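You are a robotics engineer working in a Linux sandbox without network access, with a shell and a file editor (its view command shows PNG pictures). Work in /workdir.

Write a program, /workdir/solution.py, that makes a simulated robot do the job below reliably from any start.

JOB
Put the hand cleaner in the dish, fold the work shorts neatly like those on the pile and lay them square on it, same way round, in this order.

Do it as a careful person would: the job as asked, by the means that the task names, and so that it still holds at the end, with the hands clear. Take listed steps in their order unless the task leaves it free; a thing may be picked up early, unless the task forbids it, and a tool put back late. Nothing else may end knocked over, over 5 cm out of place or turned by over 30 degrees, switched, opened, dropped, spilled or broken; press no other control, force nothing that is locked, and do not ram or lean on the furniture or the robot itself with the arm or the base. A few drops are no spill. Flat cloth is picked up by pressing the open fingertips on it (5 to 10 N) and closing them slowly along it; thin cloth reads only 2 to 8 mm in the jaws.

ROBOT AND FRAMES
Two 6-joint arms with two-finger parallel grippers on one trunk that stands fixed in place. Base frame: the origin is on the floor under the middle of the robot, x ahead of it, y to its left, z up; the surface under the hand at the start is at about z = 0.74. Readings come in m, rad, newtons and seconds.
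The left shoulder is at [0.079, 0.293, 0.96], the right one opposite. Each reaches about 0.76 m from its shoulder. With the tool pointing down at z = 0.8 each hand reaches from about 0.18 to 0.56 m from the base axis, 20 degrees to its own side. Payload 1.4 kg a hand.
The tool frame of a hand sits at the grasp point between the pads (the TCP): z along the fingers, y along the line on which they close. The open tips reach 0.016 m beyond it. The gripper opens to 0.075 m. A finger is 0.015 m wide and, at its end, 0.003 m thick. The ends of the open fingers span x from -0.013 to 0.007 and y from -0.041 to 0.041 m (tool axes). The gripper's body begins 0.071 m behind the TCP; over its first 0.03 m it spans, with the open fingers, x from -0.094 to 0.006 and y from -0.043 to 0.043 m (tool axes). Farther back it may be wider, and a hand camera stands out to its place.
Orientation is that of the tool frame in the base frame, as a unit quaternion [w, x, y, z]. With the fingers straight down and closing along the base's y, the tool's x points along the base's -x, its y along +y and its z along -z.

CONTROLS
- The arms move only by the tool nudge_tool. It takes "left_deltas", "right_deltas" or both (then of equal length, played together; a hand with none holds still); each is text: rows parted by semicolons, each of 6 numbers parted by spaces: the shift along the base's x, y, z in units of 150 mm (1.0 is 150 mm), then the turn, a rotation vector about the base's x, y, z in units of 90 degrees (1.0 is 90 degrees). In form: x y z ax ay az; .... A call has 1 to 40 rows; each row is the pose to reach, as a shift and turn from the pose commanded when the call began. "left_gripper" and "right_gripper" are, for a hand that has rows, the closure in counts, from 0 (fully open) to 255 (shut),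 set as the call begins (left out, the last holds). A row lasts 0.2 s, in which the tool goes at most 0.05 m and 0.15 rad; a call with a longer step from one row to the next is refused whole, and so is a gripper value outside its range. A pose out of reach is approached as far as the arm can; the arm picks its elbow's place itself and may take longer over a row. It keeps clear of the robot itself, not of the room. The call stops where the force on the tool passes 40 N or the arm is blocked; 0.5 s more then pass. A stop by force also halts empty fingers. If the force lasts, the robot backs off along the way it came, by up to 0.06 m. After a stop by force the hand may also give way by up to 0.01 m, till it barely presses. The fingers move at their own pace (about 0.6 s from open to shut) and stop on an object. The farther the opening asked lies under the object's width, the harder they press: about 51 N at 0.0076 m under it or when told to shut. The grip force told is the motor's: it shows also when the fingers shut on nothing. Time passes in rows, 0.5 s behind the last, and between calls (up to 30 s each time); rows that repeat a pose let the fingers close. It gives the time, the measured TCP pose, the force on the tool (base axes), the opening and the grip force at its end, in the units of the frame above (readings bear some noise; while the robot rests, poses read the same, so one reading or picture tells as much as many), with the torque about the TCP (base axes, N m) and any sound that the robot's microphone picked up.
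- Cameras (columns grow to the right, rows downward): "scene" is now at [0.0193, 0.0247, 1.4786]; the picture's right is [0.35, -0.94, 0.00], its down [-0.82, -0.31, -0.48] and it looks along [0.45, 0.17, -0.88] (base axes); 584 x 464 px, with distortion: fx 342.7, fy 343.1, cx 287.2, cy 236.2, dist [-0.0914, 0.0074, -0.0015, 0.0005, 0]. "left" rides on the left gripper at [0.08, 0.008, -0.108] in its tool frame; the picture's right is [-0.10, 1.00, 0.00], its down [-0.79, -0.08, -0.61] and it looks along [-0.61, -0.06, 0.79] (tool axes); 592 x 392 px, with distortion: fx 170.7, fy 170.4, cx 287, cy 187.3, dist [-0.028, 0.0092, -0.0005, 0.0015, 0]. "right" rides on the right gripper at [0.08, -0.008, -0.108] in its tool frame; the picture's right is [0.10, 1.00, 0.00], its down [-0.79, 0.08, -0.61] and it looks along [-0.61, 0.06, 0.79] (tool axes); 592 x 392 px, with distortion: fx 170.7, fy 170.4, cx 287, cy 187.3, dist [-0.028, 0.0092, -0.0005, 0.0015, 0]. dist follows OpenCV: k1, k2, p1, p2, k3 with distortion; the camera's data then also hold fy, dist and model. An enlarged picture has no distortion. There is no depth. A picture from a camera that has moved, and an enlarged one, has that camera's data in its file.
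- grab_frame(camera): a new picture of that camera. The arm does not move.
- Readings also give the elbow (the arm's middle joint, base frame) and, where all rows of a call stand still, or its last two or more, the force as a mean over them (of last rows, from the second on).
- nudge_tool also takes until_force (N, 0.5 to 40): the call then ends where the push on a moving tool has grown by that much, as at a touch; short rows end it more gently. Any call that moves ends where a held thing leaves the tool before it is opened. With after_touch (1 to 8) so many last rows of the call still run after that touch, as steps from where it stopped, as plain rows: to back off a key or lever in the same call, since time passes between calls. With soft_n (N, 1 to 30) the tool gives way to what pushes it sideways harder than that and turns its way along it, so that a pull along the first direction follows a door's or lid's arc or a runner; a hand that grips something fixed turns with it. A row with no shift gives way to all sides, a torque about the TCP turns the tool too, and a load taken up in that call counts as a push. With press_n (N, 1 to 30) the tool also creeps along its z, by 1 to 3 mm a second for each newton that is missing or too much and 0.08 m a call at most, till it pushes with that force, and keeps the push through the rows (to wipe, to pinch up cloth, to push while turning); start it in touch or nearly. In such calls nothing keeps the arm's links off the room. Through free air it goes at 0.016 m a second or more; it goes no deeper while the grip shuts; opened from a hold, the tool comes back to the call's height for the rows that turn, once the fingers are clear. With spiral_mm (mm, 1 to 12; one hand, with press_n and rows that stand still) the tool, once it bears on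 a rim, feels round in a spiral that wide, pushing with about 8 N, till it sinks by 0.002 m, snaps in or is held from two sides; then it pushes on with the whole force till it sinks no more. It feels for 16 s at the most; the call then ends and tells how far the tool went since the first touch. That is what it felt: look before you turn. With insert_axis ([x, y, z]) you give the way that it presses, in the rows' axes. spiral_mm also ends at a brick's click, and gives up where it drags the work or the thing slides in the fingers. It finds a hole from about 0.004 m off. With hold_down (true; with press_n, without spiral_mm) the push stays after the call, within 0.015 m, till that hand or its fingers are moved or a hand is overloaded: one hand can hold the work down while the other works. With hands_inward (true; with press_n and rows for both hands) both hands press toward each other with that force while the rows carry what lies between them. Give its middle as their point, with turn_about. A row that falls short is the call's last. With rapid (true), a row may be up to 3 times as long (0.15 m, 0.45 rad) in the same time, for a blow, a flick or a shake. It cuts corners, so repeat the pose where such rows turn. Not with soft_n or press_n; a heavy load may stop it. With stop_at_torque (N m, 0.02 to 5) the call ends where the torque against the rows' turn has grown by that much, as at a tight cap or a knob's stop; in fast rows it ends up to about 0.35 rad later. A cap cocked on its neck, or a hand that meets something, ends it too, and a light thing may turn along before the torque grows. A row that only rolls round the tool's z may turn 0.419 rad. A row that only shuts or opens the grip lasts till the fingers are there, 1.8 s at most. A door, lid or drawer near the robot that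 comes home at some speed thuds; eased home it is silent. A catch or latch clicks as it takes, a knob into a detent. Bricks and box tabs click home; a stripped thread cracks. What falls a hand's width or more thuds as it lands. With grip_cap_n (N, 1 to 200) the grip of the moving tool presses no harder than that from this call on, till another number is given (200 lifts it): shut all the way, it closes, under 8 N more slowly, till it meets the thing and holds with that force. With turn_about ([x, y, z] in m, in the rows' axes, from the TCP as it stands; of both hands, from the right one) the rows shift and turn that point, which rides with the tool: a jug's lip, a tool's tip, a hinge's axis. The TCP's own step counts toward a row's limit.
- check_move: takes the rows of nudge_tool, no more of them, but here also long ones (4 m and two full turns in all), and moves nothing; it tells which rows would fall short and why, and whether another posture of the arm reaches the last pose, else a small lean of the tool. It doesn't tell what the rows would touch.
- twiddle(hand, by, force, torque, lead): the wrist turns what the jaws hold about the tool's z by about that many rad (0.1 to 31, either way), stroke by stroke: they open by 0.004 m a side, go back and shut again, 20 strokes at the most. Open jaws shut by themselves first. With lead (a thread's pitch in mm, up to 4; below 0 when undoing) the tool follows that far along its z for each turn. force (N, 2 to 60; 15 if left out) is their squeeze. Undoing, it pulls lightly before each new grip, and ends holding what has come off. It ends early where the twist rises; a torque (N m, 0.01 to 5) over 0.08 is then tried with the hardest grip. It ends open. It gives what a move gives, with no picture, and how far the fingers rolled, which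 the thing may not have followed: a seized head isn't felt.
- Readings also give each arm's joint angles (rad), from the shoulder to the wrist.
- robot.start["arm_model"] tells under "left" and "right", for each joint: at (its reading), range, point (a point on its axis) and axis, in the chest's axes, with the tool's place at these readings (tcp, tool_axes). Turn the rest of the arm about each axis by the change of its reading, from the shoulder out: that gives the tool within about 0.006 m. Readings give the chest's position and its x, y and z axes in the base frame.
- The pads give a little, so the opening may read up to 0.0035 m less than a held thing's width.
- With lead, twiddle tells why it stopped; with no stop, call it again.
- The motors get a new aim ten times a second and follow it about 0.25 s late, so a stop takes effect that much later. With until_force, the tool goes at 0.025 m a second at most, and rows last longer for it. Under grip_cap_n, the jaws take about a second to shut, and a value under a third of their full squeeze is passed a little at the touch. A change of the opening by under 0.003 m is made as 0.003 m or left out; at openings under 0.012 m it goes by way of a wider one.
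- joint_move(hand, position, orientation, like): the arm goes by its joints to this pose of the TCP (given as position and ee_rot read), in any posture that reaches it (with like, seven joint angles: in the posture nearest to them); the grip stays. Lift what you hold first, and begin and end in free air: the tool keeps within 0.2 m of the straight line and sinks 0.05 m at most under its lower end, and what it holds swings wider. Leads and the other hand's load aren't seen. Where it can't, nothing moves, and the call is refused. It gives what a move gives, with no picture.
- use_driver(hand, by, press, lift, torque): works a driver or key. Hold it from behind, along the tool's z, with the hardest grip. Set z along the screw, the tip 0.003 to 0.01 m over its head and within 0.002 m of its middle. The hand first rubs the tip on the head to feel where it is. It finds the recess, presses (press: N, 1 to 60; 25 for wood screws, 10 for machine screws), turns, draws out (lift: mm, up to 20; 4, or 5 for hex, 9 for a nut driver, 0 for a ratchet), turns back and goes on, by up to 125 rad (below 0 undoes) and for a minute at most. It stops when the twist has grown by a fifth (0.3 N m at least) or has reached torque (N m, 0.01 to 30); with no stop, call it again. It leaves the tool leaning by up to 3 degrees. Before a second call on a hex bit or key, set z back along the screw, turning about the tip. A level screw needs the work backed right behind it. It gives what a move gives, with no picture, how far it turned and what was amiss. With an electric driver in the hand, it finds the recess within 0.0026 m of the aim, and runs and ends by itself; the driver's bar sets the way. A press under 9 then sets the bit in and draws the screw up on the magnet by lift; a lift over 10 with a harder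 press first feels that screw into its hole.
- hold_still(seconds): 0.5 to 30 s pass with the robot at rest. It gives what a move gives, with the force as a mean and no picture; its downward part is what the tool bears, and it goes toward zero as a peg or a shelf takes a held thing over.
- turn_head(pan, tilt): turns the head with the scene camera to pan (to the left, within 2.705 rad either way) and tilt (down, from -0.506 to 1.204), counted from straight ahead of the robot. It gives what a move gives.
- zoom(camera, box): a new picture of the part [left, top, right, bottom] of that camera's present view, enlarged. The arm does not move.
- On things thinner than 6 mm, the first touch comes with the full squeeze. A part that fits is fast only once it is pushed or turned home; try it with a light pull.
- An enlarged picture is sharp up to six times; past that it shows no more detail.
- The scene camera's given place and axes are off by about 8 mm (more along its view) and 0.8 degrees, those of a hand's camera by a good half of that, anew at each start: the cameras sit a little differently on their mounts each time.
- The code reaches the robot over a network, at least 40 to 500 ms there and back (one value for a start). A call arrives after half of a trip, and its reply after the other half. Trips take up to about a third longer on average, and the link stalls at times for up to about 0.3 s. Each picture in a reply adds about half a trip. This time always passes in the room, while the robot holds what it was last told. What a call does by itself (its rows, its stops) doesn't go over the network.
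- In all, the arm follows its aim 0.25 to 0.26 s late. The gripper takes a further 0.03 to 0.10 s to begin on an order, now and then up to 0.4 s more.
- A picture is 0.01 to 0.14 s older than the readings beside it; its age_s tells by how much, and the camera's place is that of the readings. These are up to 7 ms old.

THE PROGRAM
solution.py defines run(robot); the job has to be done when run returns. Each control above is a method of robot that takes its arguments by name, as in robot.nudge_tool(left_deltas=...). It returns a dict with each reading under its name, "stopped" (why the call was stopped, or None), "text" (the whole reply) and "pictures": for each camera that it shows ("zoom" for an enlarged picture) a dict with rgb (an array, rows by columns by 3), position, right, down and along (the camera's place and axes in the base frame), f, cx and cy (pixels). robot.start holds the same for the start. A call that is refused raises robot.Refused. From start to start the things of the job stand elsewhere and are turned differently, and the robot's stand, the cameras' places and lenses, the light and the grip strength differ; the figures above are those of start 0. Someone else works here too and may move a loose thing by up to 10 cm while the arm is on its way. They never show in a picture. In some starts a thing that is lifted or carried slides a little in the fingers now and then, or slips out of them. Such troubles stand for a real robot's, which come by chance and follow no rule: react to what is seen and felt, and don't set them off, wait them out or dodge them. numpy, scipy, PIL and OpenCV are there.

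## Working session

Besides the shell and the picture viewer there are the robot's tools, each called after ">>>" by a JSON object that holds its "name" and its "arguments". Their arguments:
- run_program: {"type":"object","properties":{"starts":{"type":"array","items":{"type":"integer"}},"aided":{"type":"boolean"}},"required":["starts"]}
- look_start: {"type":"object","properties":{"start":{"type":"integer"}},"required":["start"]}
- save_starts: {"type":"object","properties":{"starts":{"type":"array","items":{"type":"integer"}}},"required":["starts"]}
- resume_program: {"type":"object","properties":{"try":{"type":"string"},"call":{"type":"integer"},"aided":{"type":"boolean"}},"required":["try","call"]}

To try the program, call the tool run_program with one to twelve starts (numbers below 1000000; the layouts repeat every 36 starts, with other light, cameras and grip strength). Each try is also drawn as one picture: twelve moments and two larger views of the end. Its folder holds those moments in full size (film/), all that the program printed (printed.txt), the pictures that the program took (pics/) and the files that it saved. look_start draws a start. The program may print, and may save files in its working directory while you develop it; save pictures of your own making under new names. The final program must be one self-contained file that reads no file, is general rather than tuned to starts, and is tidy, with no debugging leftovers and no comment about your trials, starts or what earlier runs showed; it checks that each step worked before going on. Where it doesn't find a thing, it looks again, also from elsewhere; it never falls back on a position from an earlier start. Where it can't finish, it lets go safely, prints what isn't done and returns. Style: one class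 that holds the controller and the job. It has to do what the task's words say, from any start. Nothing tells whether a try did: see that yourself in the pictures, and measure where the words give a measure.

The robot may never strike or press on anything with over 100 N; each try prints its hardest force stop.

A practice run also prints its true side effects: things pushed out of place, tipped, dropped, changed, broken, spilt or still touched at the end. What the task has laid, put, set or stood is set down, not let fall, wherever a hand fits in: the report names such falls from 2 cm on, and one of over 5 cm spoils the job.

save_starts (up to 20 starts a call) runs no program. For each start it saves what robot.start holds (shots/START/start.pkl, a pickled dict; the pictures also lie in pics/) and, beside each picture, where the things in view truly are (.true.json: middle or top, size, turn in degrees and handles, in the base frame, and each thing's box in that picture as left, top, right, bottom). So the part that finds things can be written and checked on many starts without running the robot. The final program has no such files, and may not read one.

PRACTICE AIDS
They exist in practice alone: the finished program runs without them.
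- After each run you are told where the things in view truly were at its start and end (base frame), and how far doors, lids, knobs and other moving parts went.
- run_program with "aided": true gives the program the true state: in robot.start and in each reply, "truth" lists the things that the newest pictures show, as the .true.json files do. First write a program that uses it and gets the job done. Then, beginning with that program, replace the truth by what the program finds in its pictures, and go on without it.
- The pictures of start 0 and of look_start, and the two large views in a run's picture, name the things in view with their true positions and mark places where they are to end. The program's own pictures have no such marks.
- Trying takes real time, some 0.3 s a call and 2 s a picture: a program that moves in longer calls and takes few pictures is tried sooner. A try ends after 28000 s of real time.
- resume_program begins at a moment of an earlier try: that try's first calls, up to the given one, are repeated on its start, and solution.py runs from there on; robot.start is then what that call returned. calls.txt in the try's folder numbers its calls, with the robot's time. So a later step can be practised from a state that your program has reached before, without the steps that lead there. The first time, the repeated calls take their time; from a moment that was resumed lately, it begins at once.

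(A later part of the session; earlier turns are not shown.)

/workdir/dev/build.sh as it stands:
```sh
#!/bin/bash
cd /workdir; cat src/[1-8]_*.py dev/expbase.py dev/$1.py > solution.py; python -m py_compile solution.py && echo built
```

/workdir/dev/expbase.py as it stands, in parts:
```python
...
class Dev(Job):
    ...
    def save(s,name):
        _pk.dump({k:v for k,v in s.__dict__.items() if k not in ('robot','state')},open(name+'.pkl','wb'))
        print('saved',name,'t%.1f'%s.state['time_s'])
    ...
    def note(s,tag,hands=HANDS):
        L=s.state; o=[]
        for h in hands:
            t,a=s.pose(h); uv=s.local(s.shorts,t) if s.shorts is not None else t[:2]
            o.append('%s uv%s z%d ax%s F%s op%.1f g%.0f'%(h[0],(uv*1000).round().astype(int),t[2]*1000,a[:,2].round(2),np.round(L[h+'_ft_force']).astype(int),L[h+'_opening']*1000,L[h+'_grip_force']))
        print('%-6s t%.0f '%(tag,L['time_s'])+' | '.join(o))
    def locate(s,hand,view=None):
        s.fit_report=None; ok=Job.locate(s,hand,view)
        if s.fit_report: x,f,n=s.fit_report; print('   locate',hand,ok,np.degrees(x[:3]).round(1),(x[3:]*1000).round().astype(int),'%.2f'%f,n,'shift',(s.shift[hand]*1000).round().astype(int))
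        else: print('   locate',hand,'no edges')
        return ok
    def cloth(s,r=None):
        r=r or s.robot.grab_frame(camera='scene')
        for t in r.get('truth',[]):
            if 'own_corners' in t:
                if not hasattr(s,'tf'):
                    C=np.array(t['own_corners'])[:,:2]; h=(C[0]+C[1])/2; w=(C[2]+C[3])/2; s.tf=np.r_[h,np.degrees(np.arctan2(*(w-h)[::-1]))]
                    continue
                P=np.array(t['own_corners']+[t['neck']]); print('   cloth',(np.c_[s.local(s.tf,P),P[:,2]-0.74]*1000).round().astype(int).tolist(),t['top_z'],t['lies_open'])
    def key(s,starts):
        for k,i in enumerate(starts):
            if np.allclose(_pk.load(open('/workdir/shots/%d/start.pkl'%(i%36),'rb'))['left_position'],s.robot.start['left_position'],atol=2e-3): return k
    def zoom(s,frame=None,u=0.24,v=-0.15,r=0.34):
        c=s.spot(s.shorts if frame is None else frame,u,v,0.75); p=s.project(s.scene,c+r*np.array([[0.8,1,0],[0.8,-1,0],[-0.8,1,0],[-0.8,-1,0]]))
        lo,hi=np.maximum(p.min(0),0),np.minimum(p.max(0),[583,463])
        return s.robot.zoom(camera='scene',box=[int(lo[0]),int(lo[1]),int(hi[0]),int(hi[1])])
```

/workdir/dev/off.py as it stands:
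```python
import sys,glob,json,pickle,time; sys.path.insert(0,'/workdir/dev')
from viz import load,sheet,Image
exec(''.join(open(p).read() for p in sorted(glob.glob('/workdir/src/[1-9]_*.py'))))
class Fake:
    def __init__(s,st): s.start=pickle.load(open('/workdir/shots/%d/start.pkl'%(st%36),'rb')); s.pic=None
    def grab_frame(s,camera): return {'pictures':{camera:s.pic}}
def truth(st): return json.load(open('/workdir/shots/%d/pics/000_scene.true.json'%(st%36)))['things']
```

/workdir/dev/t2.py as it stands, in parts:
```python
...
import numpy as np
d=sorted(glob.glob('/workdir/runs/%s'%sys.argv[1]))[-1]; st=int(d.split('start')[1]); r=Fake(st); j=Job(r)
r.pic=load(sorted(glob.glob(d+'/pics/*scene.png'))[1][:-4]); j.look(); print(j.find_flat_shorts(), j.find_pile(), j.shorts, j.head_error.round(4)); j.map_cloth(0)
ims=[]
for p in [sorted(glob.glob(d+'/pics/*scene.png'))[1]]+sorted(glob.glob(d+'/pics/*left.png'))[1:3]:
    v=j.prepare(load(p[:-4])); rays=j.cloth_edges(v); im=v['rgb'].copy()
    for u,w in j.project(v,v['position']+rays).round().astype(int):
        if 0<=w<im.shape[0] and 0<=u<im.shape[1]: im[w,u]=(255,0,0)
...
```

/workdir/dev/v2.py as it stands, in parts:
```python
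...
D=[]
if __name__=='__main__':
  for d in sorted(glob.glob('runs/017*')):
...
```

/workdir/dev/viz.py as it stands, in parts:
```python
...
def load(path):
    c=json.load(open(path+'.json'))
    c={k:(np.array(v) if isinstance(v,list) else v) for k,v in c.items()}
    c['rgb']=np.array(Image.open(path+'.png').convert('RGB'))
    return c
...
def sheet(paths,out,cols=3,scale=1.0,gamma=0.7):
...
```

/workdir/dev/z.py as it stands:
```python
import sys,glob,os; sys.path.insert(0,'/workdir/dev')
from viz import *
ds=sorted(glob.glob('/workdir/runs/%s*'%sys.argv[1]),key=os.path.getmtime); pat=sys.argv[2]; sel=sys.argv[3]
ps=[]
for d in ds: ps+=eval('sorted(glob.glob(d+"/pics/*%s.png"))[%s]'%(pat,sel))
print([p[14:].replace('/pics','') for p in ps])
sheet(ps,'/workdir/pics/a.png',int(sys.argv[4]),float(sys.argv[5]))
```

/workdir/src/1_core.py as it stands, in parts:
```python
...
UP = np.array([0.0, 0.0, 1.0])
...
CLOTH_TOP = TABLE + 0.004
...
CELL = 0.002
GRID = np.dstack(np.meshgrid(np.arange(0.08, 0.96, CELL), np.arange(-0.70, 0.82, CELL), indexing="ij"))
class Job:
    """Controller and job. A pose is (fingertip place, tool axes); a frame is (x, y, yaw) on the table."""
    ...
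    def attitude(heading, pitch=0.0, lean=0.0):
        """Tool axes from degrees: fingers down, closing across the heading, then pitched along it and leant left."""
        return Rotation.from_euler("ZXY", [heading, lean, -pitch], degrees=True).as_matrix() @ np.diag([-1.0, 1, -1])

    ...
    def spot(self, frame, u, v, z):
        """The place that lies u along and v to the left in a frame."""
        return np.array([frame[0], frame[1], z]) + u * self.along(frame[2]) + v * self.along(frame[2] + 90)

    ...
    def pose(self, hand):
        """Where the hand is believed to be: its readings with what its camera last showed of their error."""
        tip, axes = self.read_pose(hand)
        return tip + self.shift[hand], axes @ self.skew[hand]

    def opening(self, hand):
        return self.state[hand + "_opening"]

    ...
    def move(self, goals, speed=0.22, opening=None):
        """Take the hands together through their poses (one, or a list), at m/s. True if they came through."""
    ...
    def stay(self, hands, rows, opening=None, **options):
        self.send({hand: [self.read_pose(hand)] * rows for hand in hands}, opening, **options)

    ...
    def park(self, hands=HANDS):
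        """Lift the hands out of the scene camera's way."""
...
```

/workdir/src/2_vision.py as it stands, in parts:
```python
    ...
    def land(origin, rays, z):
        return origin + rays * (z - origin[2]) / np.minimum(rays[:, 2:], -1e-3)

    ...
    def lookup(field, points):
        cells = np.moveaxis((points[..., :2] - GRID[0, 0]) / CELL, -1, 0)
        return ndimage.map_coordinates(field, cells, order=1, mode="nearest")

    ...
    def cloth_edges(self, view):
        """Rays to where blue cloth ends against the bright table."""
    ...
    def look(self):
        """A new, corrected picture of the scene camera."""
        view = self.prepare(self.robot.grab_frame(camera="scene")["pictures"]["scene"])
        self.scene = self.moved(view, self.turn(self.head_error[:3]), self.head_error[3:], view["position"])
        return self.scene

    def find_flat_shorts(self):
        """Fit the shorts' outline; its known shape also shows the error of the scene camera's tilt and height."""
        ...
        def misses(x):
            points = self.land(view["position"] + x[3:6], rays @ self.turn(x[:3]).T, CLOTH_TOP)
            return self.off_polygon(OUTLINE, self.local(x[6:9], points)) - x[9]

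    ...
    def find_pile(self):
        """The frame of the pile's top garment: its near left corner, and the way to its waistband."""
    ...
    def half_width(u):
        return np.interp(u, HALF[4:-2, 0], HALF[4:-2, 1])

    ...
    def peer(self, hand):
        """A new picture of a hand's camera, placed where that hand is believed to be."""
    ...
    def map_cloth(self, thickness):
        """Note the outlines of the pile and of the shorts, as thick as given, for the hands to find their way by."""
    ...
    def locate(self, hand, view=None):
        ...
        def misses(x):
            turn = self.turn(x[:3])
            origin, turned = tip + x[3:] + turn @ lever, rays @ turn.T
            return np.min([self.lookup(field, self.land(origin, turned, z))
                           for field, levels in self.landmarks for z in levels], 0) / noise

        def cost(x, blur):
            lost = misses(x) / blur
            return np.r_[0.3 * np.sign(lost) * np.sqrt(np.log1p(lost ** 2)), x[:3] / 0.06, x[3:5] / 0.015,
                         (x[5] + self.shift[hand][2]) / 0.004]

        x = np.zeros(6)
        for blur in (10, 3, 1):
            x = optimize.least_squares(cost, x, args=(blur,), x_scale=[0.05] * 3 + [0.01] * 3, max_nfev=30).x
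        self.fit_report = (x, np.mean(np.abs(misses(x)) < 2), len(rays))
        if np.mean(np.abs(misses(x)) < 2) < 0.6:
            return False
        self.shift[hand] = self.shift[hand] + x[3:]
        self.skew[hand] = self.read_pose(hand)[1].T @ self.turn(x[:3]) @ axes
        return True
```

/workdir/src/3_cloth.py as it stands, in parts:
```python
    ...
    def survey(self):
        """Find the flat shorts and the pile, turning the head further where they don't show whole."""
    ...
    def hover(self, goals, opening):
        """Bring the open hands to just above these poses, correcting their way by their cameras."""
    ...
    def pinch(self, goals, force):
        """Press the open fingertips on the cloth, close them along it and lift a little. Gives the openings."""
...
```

View /workdir/pics/a.png

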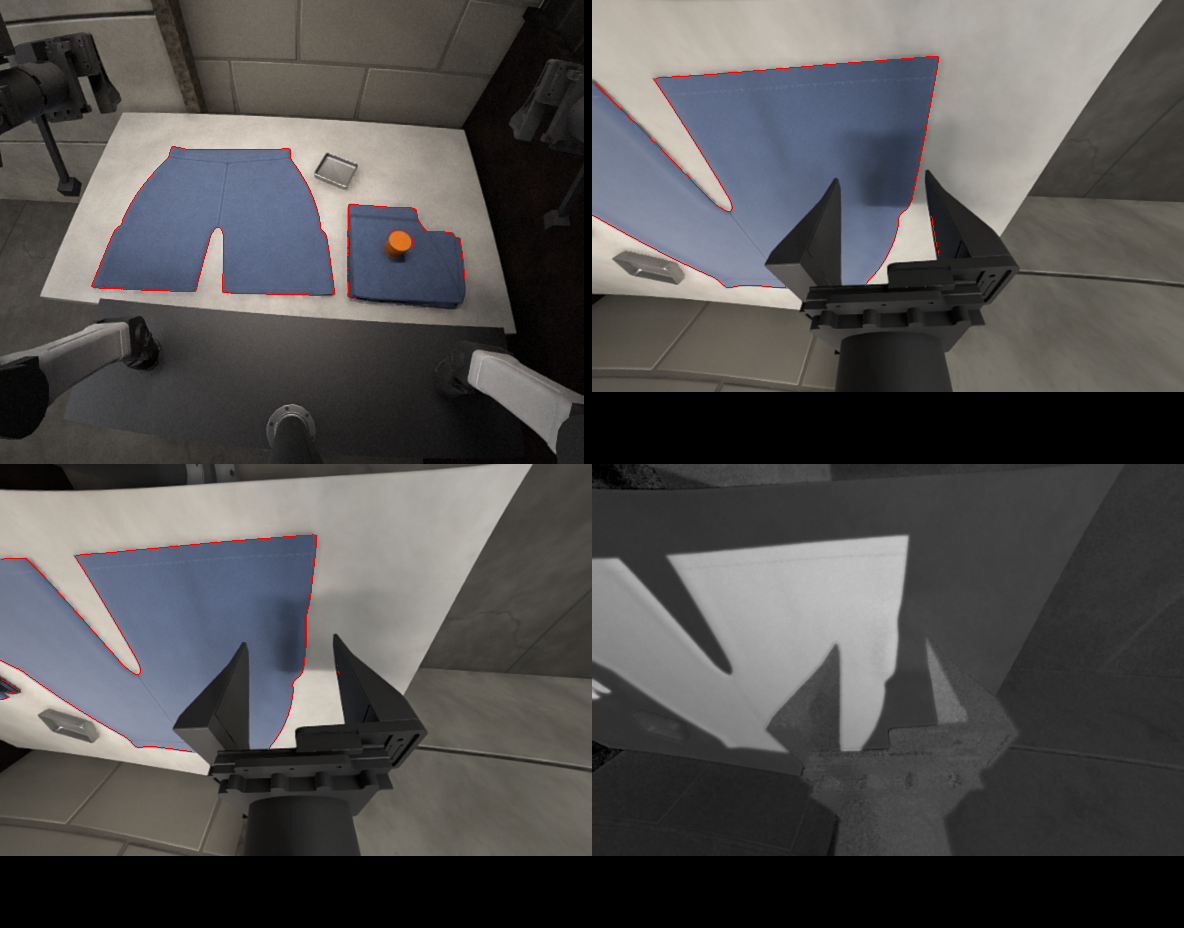

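```bash
cd /workdir; cat > dev/t3.py <<'EOF'
from off import *
import numpy as np
from scipy.spatial.transform import Rotation as Rot
def setpose(j,hand,pic,op=0.075):
    S=j.robot.start; c=S['pictures'][hand]; w,x,y,z=S[hand+'_ee_rot']; R0=Rot.from_quat([x,y,z,w]).as_matrix()
    A0=np.array([c['right'],c['down'],c['along']]).T; A=np.array([pic['right'],pic['down'],pic['along']]).T
    R=Rot.from_matrix(A@A0.T@R0).as_matrix(); p=np.array(pic['position'])-R@(R0.T@(np.array(c['position'])-S[hand+'_position']))
    q=Rot.from_matrix(R).as_quat(); j.state=dict(j.state); j.state.update({hand+'_position':p,hand+'_ee_rot':[q[3],*q[:3]],hand+'_opening':op})
if __name__=='__main__':
  ims=[]
  for d in sorted(glob.glob('/workdir/runs/%s'%sys.argv[1])):
    st=int(d.split('start')[1]); r=Fake(st); j=Job(r)
    r.pic=load(sorted(glob.glob(d+'/pics/*scene.png'))[1][:-4]); j.look(); j.find_flat_shorts(), j.find_pile(); j.map_cloth(0)
    for p in sorted(glob.glob(d+'/pics/*left.png'))[1:2]:
        r.pic=load(p[:-4]); setpose(j,'left',r.pic); j.locate('left'); print(st,(j.mount['left']*1000).round(1) if j.mount['left'] is not None else None,np.degrees(j.fit_report[0][:3]).round(1),(j.shift['left']*1000).round(1),j.fit_report[1:], r.pic['f'], r.pic['cx'], r.pic['cy'], r.pic['dist'])
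        v=j.peer('left'); P=j.land(v['position'],j.cloth_edges(v),CLOTH_TOP)
        im=cv2.resize((j.shorts_mask*120).astype(np.uint8),None,fx=2,fy=2,interpolation=0)[...,None].repeat(3,2)
        for a,b in ((P[:,:2]-GRID[0,0])/CELL*2+0.5).round().astype(int):
            if 0<=a<im.shape[0] and 0<=b<im.shape[1]: im[a,b]=(255,60,60)
        ims.append(im[100:680,780:1300][::-1,::-1])
  sheet(ims,'/workdir/pics/a.png',2,1.0,1.0)
EOF
cd dev; python t3.py '019_*'
```

```text
2 [ 7.5  1.8 -4.9] [ 2.  -1.7  0.9] [13.9 -5.1 -0.3] (np.float64(0.9694323144104804), 229) 170.7 287.0 187.3 [-0.028   0.0092 -0.0005  0.0015  0.    ]
3 [ 2.9  2.4 -5. ] [ 0.8 -0.5  2.4] [-2.8  8.6  0.3] (np.float64(1.0), 252) 170.7 287.0 187.3 [-0.028   0.0092 -0.0005  0.0015  0.    ]
6 [3.6 5.6 1.3] [-1.1 -1.7  2.1] [-1.5  0.9  0.8] (np.float64(1.0), 252) 170.7 287.0 187.3 [-0.028   0.0092 -0.0005  0.0015  0.    ]
8 [ 6.5 -1.5  1.1] [ 2.8 -3.1  0.4] [  7.4 -28.   -3.1] (np.float64(0.7254098360655737), 244) 170.7 287.0 187.3 [-0.028   0.0092 -0.0005  0.0015  0.    ]
```

View /workdir/pics/a.png

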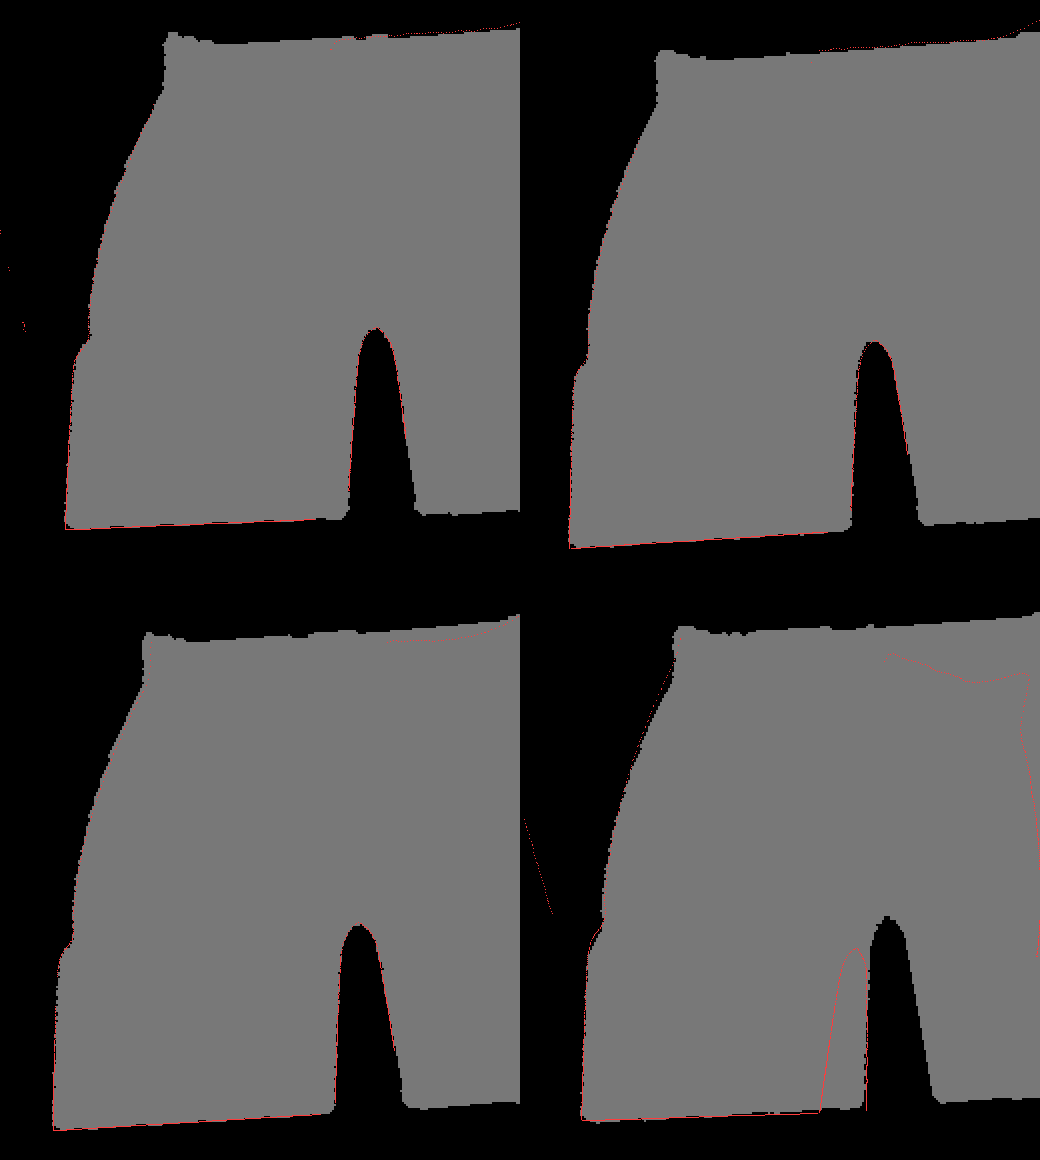

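```bash
cd /workdir; python - <<'EOF'
p='src/2_vision.py'; s=open(p).read()
old=s[s.index("        x = np.zeros(6)\n        for blur in (10, 3, 1):"):s.index("        self.shift[hand] = self.shift[hand] + x[3:]")]
new='''        fits = []
        for roll, pitch in ((0, 0), (0.07, 0), (-0.07, 0), (0, 0.07), (0, -0.07)):
            x = np.r_[roll, pitch, np.zeros(4)]
            for blur in (8, 3, 1):
                x = optimize.least_squares(cost, x, args=(blur,), x_scale=[0.05] * 3 + [0.01] * 3, max_nfev=25).x
            fits.append((np.mean(np.abs(misses(x)) < 2), x))
            if fits[-1][0] > 0.92:
                break
        share, x = min(fits, key=lambda fit: np.sum(cost(fit[1], 1) ** 2))
        self.fit_report = (x, share, len(rays))
        if share < 0.7:
            return False
'''
open(p,'w').write(s.replace(old,new))
EOF
cd dev; python t3.py '019_start8'; cd ..; cat > dev/e1.py <<'EOF'
def run(robot):
    s=Dev(robot); s.cloth(robot.start)
    u,hh,ln,b,ht=[(0.095,0.055,35,0,0),(0.095,0.07,35,0.07,0),(0.095,0.07,35,0.13,30),(0.095,0.055,35,0,0),(0.095,0.07,35,0.07,0),(0.095,0.07,35,0.13,30)][s.key([2,3,6,8,0,5])]
    op,f=0.036,8
    print('variant',u,hh,ln,b,ht, s.survey())
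    a=s.shorts[2]; w=s.half_width(u); ins=op/2+0.010
    goal={'left':(s.spot(s.shorts,u,w-ins,CLOTH_TOP),s.attitude(a))}
    s.move({'left':[(np.array([0.38,0.36,1.0]),s.attitude(0,25)),(goal['left'][0]+0.08*UP,goal['left'][1])]})
    for k in range(3):
        s.hover(goal,op)
        o=s.pinch(goal,f)[0]; print(o)
        if 0.0012<o: break
    s.save('pinched')
    path=[(s.spot(s.shorts,u+b*np.sin(th),(w-ins)*np.cos(th)-0.025*th/np.pi,0.757+hh*np.sin(th)),s.attitude(a+ht*np.sin(th),0,ln*min(1,th/0.8))) for th in np.radians([30,45,60,90,120,145,165,180])]
    s.move({'left':path[:3]},0.15); s.zoom(v=0.1); s.move({'left':path[3:5]},0.15); s.zoom(v=0.0); s.move({'left':path[5:7]},0.15); s.move({'left':path[7]},0.1); s.note('laid',['left'])
    s.stay(['left'],2,0.03)
    t,ax=s.pose('left')
    s.move({'left':(t+0.06*UP-0.04*ax[:,2],ax)}); s.park(['left'])
    s.cloth(s.zoom())
EOF
sed -i '/self.note("press", goals)/d' src/3_cloth.py; dev/build.sh e1
```

```text
8 [ 6.5 -1.5  1.1] [-4.2  1.7  2. ] [ 10.4 -20.2   1.3] (np.float64(0.9385245901639344), 244) 170.7 287.0 187.3 [-0.028   0.0092 -0.0005  0.0015  0.    ]
built
```

>>> {"name": "run_program", "arguments": {"starts": [2,3,6,8,0,5], "aided": true}}

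```text
start 2: the program ran to its end; ended at 31 s after 22 calls; force stops 0; side effects: none; picture: runs/020_start2/film.png
truly, at the start (base frame, m): hand cleaner middle [0.371, -0.301, 0.798], turned -89.0 degrees; dish top [0.72, -0.162, 0.744], turned -78.0 degrees; blue work shorts middle [0.468, 0.24, 0.743], its own corners (two of the hem, then the upper outer ends) [[0.214, 0.544, 0.746], [0.247, -0.089, 0.746], [0.72, 0.054, 0.747], [0.699, 0.447, 0.751]], the middle of its top edge [0.71, 0.252, 0.742], 100% lying open; folded blue shorts middle [0.376, -0.344, 0.764], turned -88.0 degrees; folded blue shorts middle [0.356, -0.347, 0.748], turned -90.0 degrees
truly, at the end (base frame, m): hand cleaner middle [0.371, -0.301, 0.798], turned -89.0 degrees; dish top [0.72, -0.162, 0.744], turned -78.0 degrees; blue work shorts middle [0.466, 0.07, 0.745], its own corners (two of the hem, then the upper outer ends) [[0.256, -0.148, 0.75], [0.247, -0.111, 0.742], [0.712, 0.058, 0.743], [0.708, 0.026, 0.749]], the middle of its top edge [0.69, 0.218, 0.765], 55% lying open; folded blue shorts middle [0.376, -0.344, 0.764], turned -88.0 degrees; folded blue shorts middle [0.356, -0.347, 0.748], turned -90.0 degrees
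variant 0.095 0.055 35 0 0 True
   locate left True [ 1.5 -1.5  1. ] [14 -4 -2] 0.89 253 shift [14 -4 -2]
shut   t15 l uv[ 95 281] z740 ax[-0.   -0.01 -1.  ] F[-2 -3 10] op4.0 g51
0.0037
saved pinched t16.1
laid   t24 l uv[  96 -301] z758 ax[ 0.17  0.3  -0.94] F[-4 10  1] op3.7 g50
   cloth [[7, -376, 10], [0, -339, 2], [473, -192, 3], [467, -224, 9], [459, -32, 25]] 0.765 0.55

start 3: the program ran to its end; ended at 37 s after 22 calls; force stops 0; side effects: none; picture: runs/020_start3/film.png
truly, at the start (base frame, m): hand cleaner middle [0.367, -0.229, 0.798], turned -87.0 degrees; dish top [0.697, -0.221, 0.744], turned -113.0 degrees; blue work shorts middle [0.468, 0.24, 0.743], its own corners (two of the hem, then the upper outer ends) [[0.214, 0.544, 0.746], [0.247, -0.089, 0.746], [0.72, 0.054, 0.747], [0.699, 0.447, 0.751]], the middle of its top edge [0.71, 0.252, 0.742], 100% lying open; folded blue shorts middle [0.373, -0.272, 0.764], turned -86.0 degrees; folded blue shorts middle [0.355, -0.273, 0.748], turned -88.0 degrees
truly, at the end (base frame, m): hand cleaner middle [0.367, -0.229, 0.798], turned -87.0 degrees; dish top [0.697, -0.221, 0.744], turned -113.0 degrees; blue work shorts middle [0.472, 0.093, 0.746], its own corners (two of the hem, then the upper outer ends) [[0.261, -0.074, 0.762], [0.242, -0.094, 0.742], [0.714, 0.054, 0.745], [0.71, 0.07, 0.767]], the middle of its top edge [0.698, 0.251, 0.746], 51% lying open; folded blue shorts middle [0.373, -0.272, 0.764], turned -86.0 degrees
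variant 0.095 0.07 35 0.07 0 True
   locate left True [ 0.6 -0.   2.3] [-2  9  0] 1.00 257 shift [-2  9  0]
shut   t18 l uv[ 95 280] z741 ax[-0.  0. -1.] F[-3 -3 11] op1.9 g58
0.0019
saved pinched t19.4
laid   t29 l uv[  97 -306] z756 ax[ 0.18  0.29 -0.94] F[ 2 -1  0] op1.9 g58
   cloth [[16, -303, 22], [-4, -322, 2], [475, -196, 5], [471, -180, 27], [468, 1, 6]] 0.778 0.51

start 6: the program ran to its end; ended at 31 s after 22 calls; force stops 0; side effects: none; picture: runs/020_start6/film.png
truly, at the start (base frame, m): hand cleaner middle [0.358, -0.275, 0.798], turned -92.0 degrees; dish top [0.709, -0.159, 0.744], turned -124.0 degrees; blue work shorts middle [0.468, 0.24, 0.743], its own corners (two of the hem, then the upper outer ends) [[0.214, 0.544, 0.746], [0.247, -0.089, 0.746], [0.72, 0.054, 0.747], [0.699, 0.447, 0.751]], the middle of its top edge [0.71, 0.252, 0.742], 100% lying open; folded blue shorts middle [0.361, -0.319, 0.764], turned -90.0 degrees; folded blue shorts middle [0.341, -0.32, 0.748], turned -93.0 degrees
truly, at the end (base frame, m): hand cleaner middle [0.358, -0.275, 0.798], turned -92.0 degrees; dish top [0.709, -0.159, 0.744], turned -124.0 degrees; blue work shorts middle [0.473, 0.097, 0.746], its own corners (two of the hem, then the upper outer ends) [[0.344, -0.022, 0.745], [0.24, -0.09, 0.743], [0.713, 0.054, 0.745], [0.711, 0.073, 0.768]], the middle of its top edge [0.699, 0.251, 0.745], 51% lying open; folded blue shorts middle [0.361, -0.319, 0.764], turned -90.0 degrees
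variant 0.095 0.07 35 0.13 30 True
   locate left True [-1.3 -1.6  2. ] [-1  2  0] 1.00 253 shift [-1  2  0]
shut   t15 l uv[ 95 283] z742 ax[-0.01  0.01 -1.  ] F[-2 -1 10] op2.1 g52
0.0021
saved pinched t15.7
laid   t25 l uv[  98 -307] z761 ax[ 0.19  0.26 -0.95] F[-4 10  0] op2.1 g53
   cloth [[101, -255, 5], [-6, -318, 3], [474, -196, 5], [473, -177, 28], [469, 1, 5]] 0.78 0.51

start 8: the program ran to its end; ended at 34 s after 22 calls; force stops 0; side effects: none; picture: runs/020_start8/film.png
truly, at the start (base frame, m): hand cleaner middle [0.371, -0.239, 0.798], turned -90.0 degrees; dish top [0.637, -0.09, 0.744], turned -113.0 degrees; blue work shorts middle [0.468, 0.24, 0.743], its own corners (two of the hem, then the upper outer ends) [[0.214, 0.544, 0.746], [0.247, -0.089, 0.746], [0.72, 0.054, 0.747], [0.699, 0.447, 0.751]], the middle of its top edge [0.71, 0.252, 0.742], 100% lying open; folded blue shorts middle [0.375, -0.283, 0.764], turned -89.0 degrees; folded blue shorts middle [0.355, -0.286, 0.748], turned -92.0 degrees; dish middle [0.637, -0.09, 0.75], turned -113.0 degrees
truly, at the end (base frame, m): hand cleaner middle [0.371, -0.239, 0.798], turned -90.0 degrees; dish top [0.637, -0.09, 0.744], turned -113.0 degrees; blue work shorts middle [0.468, 0.102, 0.745], its own corners (two of the hem, then the upper outer ends) [[0.273, 0.007, 0.764], [0.25, -0.106, 0.742], [0.714, 0.061, 0.745], [0.713, 0.098, 0.754]], the middle of its top edge [0.689, 0.259, 0.743], 53% lying open; folded blue shorts middle [0.375, -0.283, 0.764], turned -89.0 degrees; folded blue shorts middle [0.355, -0.286, 0.748], turned -92.0 degrees
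variant 0.095 0.055 35 0 0 True
   locate left True [-3.9  1.7  1.8] [ 10 -19   2] 0.97 260 shift [ 10 -19   2]
shut   t17 l uv[ 93 281] z743 ax[-0. -0. -1.] F[ 0 -2 12] op3.7 g57
0.0034
saved pinched t18.1
laid   t27 l uv[  97 -303] z760 ax[ 0.16  0.31 -0.94] F[-4  9  1] op3.4 g57
   cloth [[32, -222, 24], [3, -334, 2], [475, -189, 5], [476, -152, 14], [459, 9, 3]] 0.774 0.53

start 0: the program ran to its end; ended at 36 s after 22 calls; force stops 0; side effects: none; picture: runs/020_start0/film.png
truly, at the start (base frame, m): hand cleaner middle [0.409, -0.25, 0.798], turned -87.0 degrees; dish top [0.661, -0.146, 0.744], turned -82.0 degrees; blue work shorts middle [0.5, 0.342, 0.743], its own corners (two of the hem, then the upper outer ends) [[0.238, 0.639, 0.746], [0.288, 0.007, 0.746], [0.756, 0.163, 0.747], [0.725, 0.554, 0.751]], the middle of its top edge [0.741, 0.361, 0.742], 100% lying open; folded blue shorts middle [0.416, -0.293, 0.764], turned -86.0 degrees; folded blue shorts middle [0.397, -0.294, 0.748], turned -88.0 degrees; dish middle [0.661, -0.146, 0.75], turned -82.0 degrees
truly, at the end (base frame, m): hand cleaner middle [0.409, -0.25, 0.798], turned -87.0 degrees; dish top [0.661, -0.146, 0.744], turned -82.0 degrees; blue work shorts middle [0.511, 0.183, 0.745], its own corners (two of the hem, then the upper outer ends) [[0.312, -0.039, 0.75], [0.283, 0.006, 0.742], [0.751, 0.165, 0.742], [0.76, 0.146, 0.749]], the middle of its top edge [0.734, 0.338, 0.763], 57% lying open; folded blue shorts middle [0.416, -0.293, 0.764], turned -86.0 degrees
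variant 0.095 0.07 35 0.07 0 True
   locate left True [1.1 1.2 0.1] [3 3 0] 0.97 295 shift [3 3 0]
shut   t20 l uv[ 95 281] z741 ax[ 0. -0. -1.] F[ 1  1 11] op6.1 g15
0.0061
saved pinched t21.4
laid   t30 l uv[  96 -303] z759 ax[ 0.06  0.47 -0.88] F[-4  6  1] op3.7 g51
   cloth [[22, -365, 10], [-4, -318, 2], [475, -194, 2], [483, -213, 9], [471, -20, 23]] 0.766 0.57

start 5: the program ran to its end; ended at 32 s after 23 calls; force stops 0; side effects: none; picture: runs/020_start5/film.png
truly, at the start (base frame, m): hand cleaner middle [0.306, -0.27, 0.798], turned -90.0 degrees; dish top [0.568, -0.177, 0.744], turned -89.0 degrees; blue work shorts middle [0.46, 0.252, 0.743], its own corners (two of the hem, then the upper outer ends) [[0.182, 0.534, 0.747], [0.267, -0.095, 0.746], [0.726, 0.088, 0.747], [0.673, 0.477, 0.751]], the middle of its top edge [0.7, 0.284, 0.742], 100% lying open; folded blue shorts middle [0.31, -0.314, 0.764], turned -89.0 degrees; folded blue shorts middle [0.29, -0.317, 0.748], turned -92.0 degrees; dish middle [0.568, -0.177, 0.75], turned -89.0 degrees
truly, at the end (base frame, m): hand cleaner middle [0.306, -0.27, 0.798], turned -90.0 degrees; dish top [0.568, -0.177, 0.744], turned -89.0 degrees; blue work shorts middle [0.475, 0.086, 0.745], its own corners (two of the hem, then the upper outer ends) [[0.287, -0.149, 0.753], [0.243, -0.085, 0.743], [0.71, 0.075, 0.742], [0.728, 0.052, 0.75]], the middle of its top edge [0.694, 0.244, 0.763], 58% lying open; folded blue shorts middle [0.31, -0.314, 0.764], turned -89.0 degrees
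variant 0.095 0.07 35 0.13 30 True
   locate left True [ 0.8 -4.5  4.5] [ 6 16  1] 1.00 214 shift [ 6 16  1]
shut   t15 l uv[ 98 280] z744 ax[ 0.  0. -1.] F[-1 -2 12] op3.9 g51
0.0039
saved pinched t16.1
laid   t25 l uv[  98 -307] z755 ax[ 0.2   0.21 -0.96] F[-4  8  3] op3.9 g51
   cloth [[14, -374, 13], [-22, -304, 3], [462, -207, 2], [477, -232, 10], [469, -37, 23]] 0.764 0.58
```

```bash
cd /workdir; python dev/z.py 020 zoom -3: 6 0.42
```

```text
['020_start2/016_zoom.png', '020_start2/019_zoom.png', '020_start2/026_zoom.png', '020_start6/016_zoom.png', '020_start6/019_zoom.png', '020_start6/027_zoom.png', '020_start8/016_zoom.png', '020_start8/019_zoom.png', '020_start8/026_zoom.png', '020_start5/017_zoom.png', '020_start5/020_zoom.png', '020_start5/027_zoom.png', '020_start3/017_zoom.png', '020_start3/019_zoom.png', '020_start3/027_zoom.png', '020_start0/016_zoom.png', '020_start0/019_zoom.png', '020_start0/026_zoom.png']
```

View /workdir/pics/a.png

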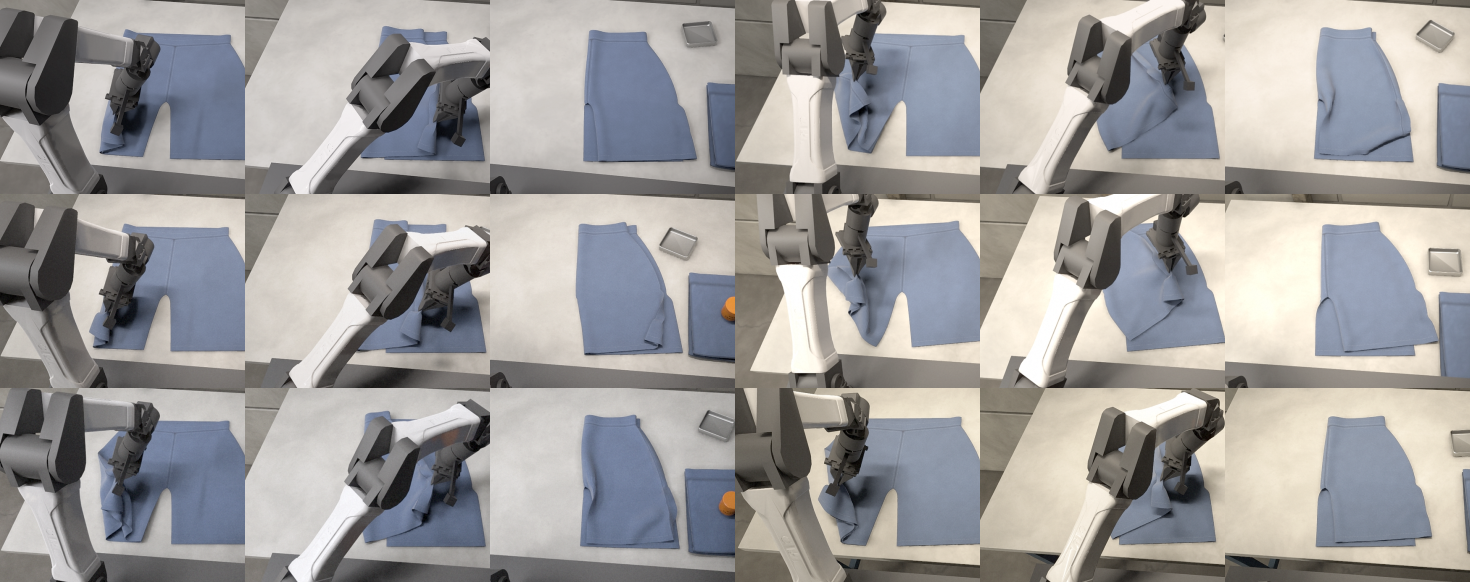

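```bash
cd /workdir/dev; python - <<'EOF'
from off import *
seen={}
for st in range(36):
    T=truth(st); C=np.array([t for t in T if 'neck' in t][0]['own_corners'])[:,:2]; h=(C[0]+C[1])/2; w=(C[2]+C[3])/2; tf=np.r_[h,np.degrees(np.arctan2(*(w-h)[::-1]))]
    j=Job(Fake(st)); pl=max([t for t in T if t['name'].startswith('folded')],key=lambda t:t['centre'][2])
    k=tuple(tf.round(3)); seen.setdefault(k,[j.spot(tf,0.065,0.283,0)[:2].round(3),j.spot(tf,0.065,-0.28,0)[:2].round(3),[]])[2].append((st,*pl['centre'][:2]))
for k,v in sorted(seen.items()): print([float(x) for x in k],v[0],v[1],v[2])
EOF
```

```text
[0.18, 0.178, 2.749] [0.232 0.463] [ 0.259 -0.099] [(7, 0.322, -0.341), (15, 0.323, -0.383), (21, 0.318, -0.326), (29, 0.321, -0.348)]
[0.18, 0.228, 2.749] [0.232 0.513] [ 0.259 -0.049] [(20, 0.311, -0.328), (30, 0.333, -0.275)]
[0.18, 0.277, 2.749] [0.232 0.563] [0.259 0.001] [(32, 0.312, -0.275)]
[0.184, 0.322, 5.146] [0.223 0.609] [0.274 0.048] [(31, 0.326, -0.278)]
[0.19, 0.322, 5.032] [0.23 0.61] [0.28  0.049] [(13, 0.325, -0.282)]
[0.194, 0.275, 4.49] [0.237 0.562] [0.281 0.001] [(22, 0.324, -0.31)]
[0.209, 0.272, 8.705] [0.23  0.562] [0.315 0.006] [(34, 0.324, -0.291)]
[0.221, 0.276, 4.49] [0.264 0.563] [0.308 0.002] [(33, 0.37, -0.3)]
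[0.224, 0.22, 7.555] [0.252 0.509] [ 0.326 -0.05 ] [(5, 0.31, -0.314)]
[0.23, 0.128, 2.749] [0.282 0.413] [ 0.309 -0.149] [(17, 0.378, -0.398), (28, 0.369, -0.394)]
[0.23, 0.178, 2.749] [0.282 0.463] [ 0.309 -0.099] [(23, 0.372, -0.361), (26, 0.374, -0.325)]
[0.23, 0.228, 2.749] [0.282 0.513] [ 0.309 -0.049] [(2, 0.376, -0.344), (3, 0.373, -0.272), (6, 0.361, -0.319), (8, 0.375, -0.283), (14, 0.368, -0.275), (18, 0.378, -0.28), (19, 0.381, -0.273), (27, 0.379, -0.291)]
[0.23, 0.277, 2.749] [0.282 0.563] [0.309 0.001] [(1, 0.362, -0.287), (9, 0.378, -0.276)]
[0.257, 0.326, 3.05] [0.307 0.612] [0.337 0.049] [(12, 0.382, -0.257)]
[0.263, 0.323, 4.252] [0.307 0.61 ] [0.349 0.049] [(0, 0.416, -0.293)]
[0.277, 0.323, 4.133] [0.321 0.61 ] [0.362 0.048] [(10, 0.423, -0.263)]
[0.278, 0.34, 3.173] [0.327 0.627] [0.358 0.065] [(4, 0.428, -0.252)]
[0.28, 0.178, 2.689] [0.332 0.463] [ 0.359 -0.099] [(25, 0.416, -0.326)]
[0.28, 0.228, 2.689] [0.332 0.513] [ 0.359 -0.049] [(11, 0.43, -0.271), (24, 0.43, -0.287), (35, 0.431, -0.309)]
[0.28, 0.277, 2.749] [0.332 0.563] [0.359 0.001] [(16, 0.414, -0.277)]
```

```bash
cd /workdir; cat >> src/3_cloth.py <<'EOF'

    def sides(self, frame, mask, u):
        """The v of a mask's left and right rim at each u of a frame, and nan where it has none."""
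        v = np.arange(0.4, -0.45, -CELL)
        inside = self.lookup(mask.astype(float), np.array([self.spot(frame, each, v[:, None], 0) for each in u])) > 0.5
        rims = np.array([v[inside.argmax(1)], v[::-1][inside[:, ::-1].argmax(1)]])
        return np.where(inside.any(1), rims, np.nan)
EOF
cat > dev/e1.py <<'EOF'
def prof(s):
    s.look(); s.map_cloth(0.012); print('   sides',(s.sides(s.shorts,s.shorts_mask,[0.03,0.1,0.2,0.3,0.35,0.4,0.44,0.46])*1000).round().tolist())
def run(robot):
    s=Dev(robot); s.cloth(robot.start)
    u,hh,ln,b,ht=0.06,0.06,35,0.06,0
    op,f=0.036,8
    print('variant',u,hh,ln,b,ht, s.survey())
    a=s.shorts[2]; w=s.half_width(u); ins=op/2+0.008
    g=s.spot(s.shorts,u,w-ins,CLOTH_TOP); tw=-20 if g[0]<0.27 and g[1]<0.5 else 0
    goal={'left':(g,s.attitude(a+tw))}
    s.move({'left':[(np.array([0.38,0.36,1.0]),s.attitude(0,25)),(goal['left'][0]+0.08*UP+[0.03,0,0],goal['left'][1])]})
    for k in range(3):
        s.hover(goal,op)
        o=s.pinch(goal,f)[0]; print(o)
        if 0.0012<o: break
    s.save('pinched')
    def pose(uu,v,z,lean):
        p=s.spot(s.shorts,uu,v,z); return p,s.attitude(a+tw,np.interp(p[0],[0.22,0.30],[-25,0]),lean)
    path=[pose(u+b*np.sin(th),(w-ins)*np.cos(th),0.757+hh*np.sin(th),ln*min(1,th/0.8)) for th in np.radians([30,45,60,90,120,140])]
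    s.move({'left':path},0.15)
    end=-(w-0.040) if s.opening('left')>0.0028 else -(w+0.015)
    s.move({'left':pose(u-0.005,end,0.762,ln)},0.1); s.note('laid',['left']); prof(s); s.cloth(s.zoom())
    s.stay(['left'],2,0.03)
    t,ax=s.pose('left')
    s.move({'left':(t+0.06*UP-0.04*ax[:,2],ax)}); s.park(['left'])
    prof(s); s.cloth(s.zoom())
EOF
dev/build.sh e1
```

```text
built
```

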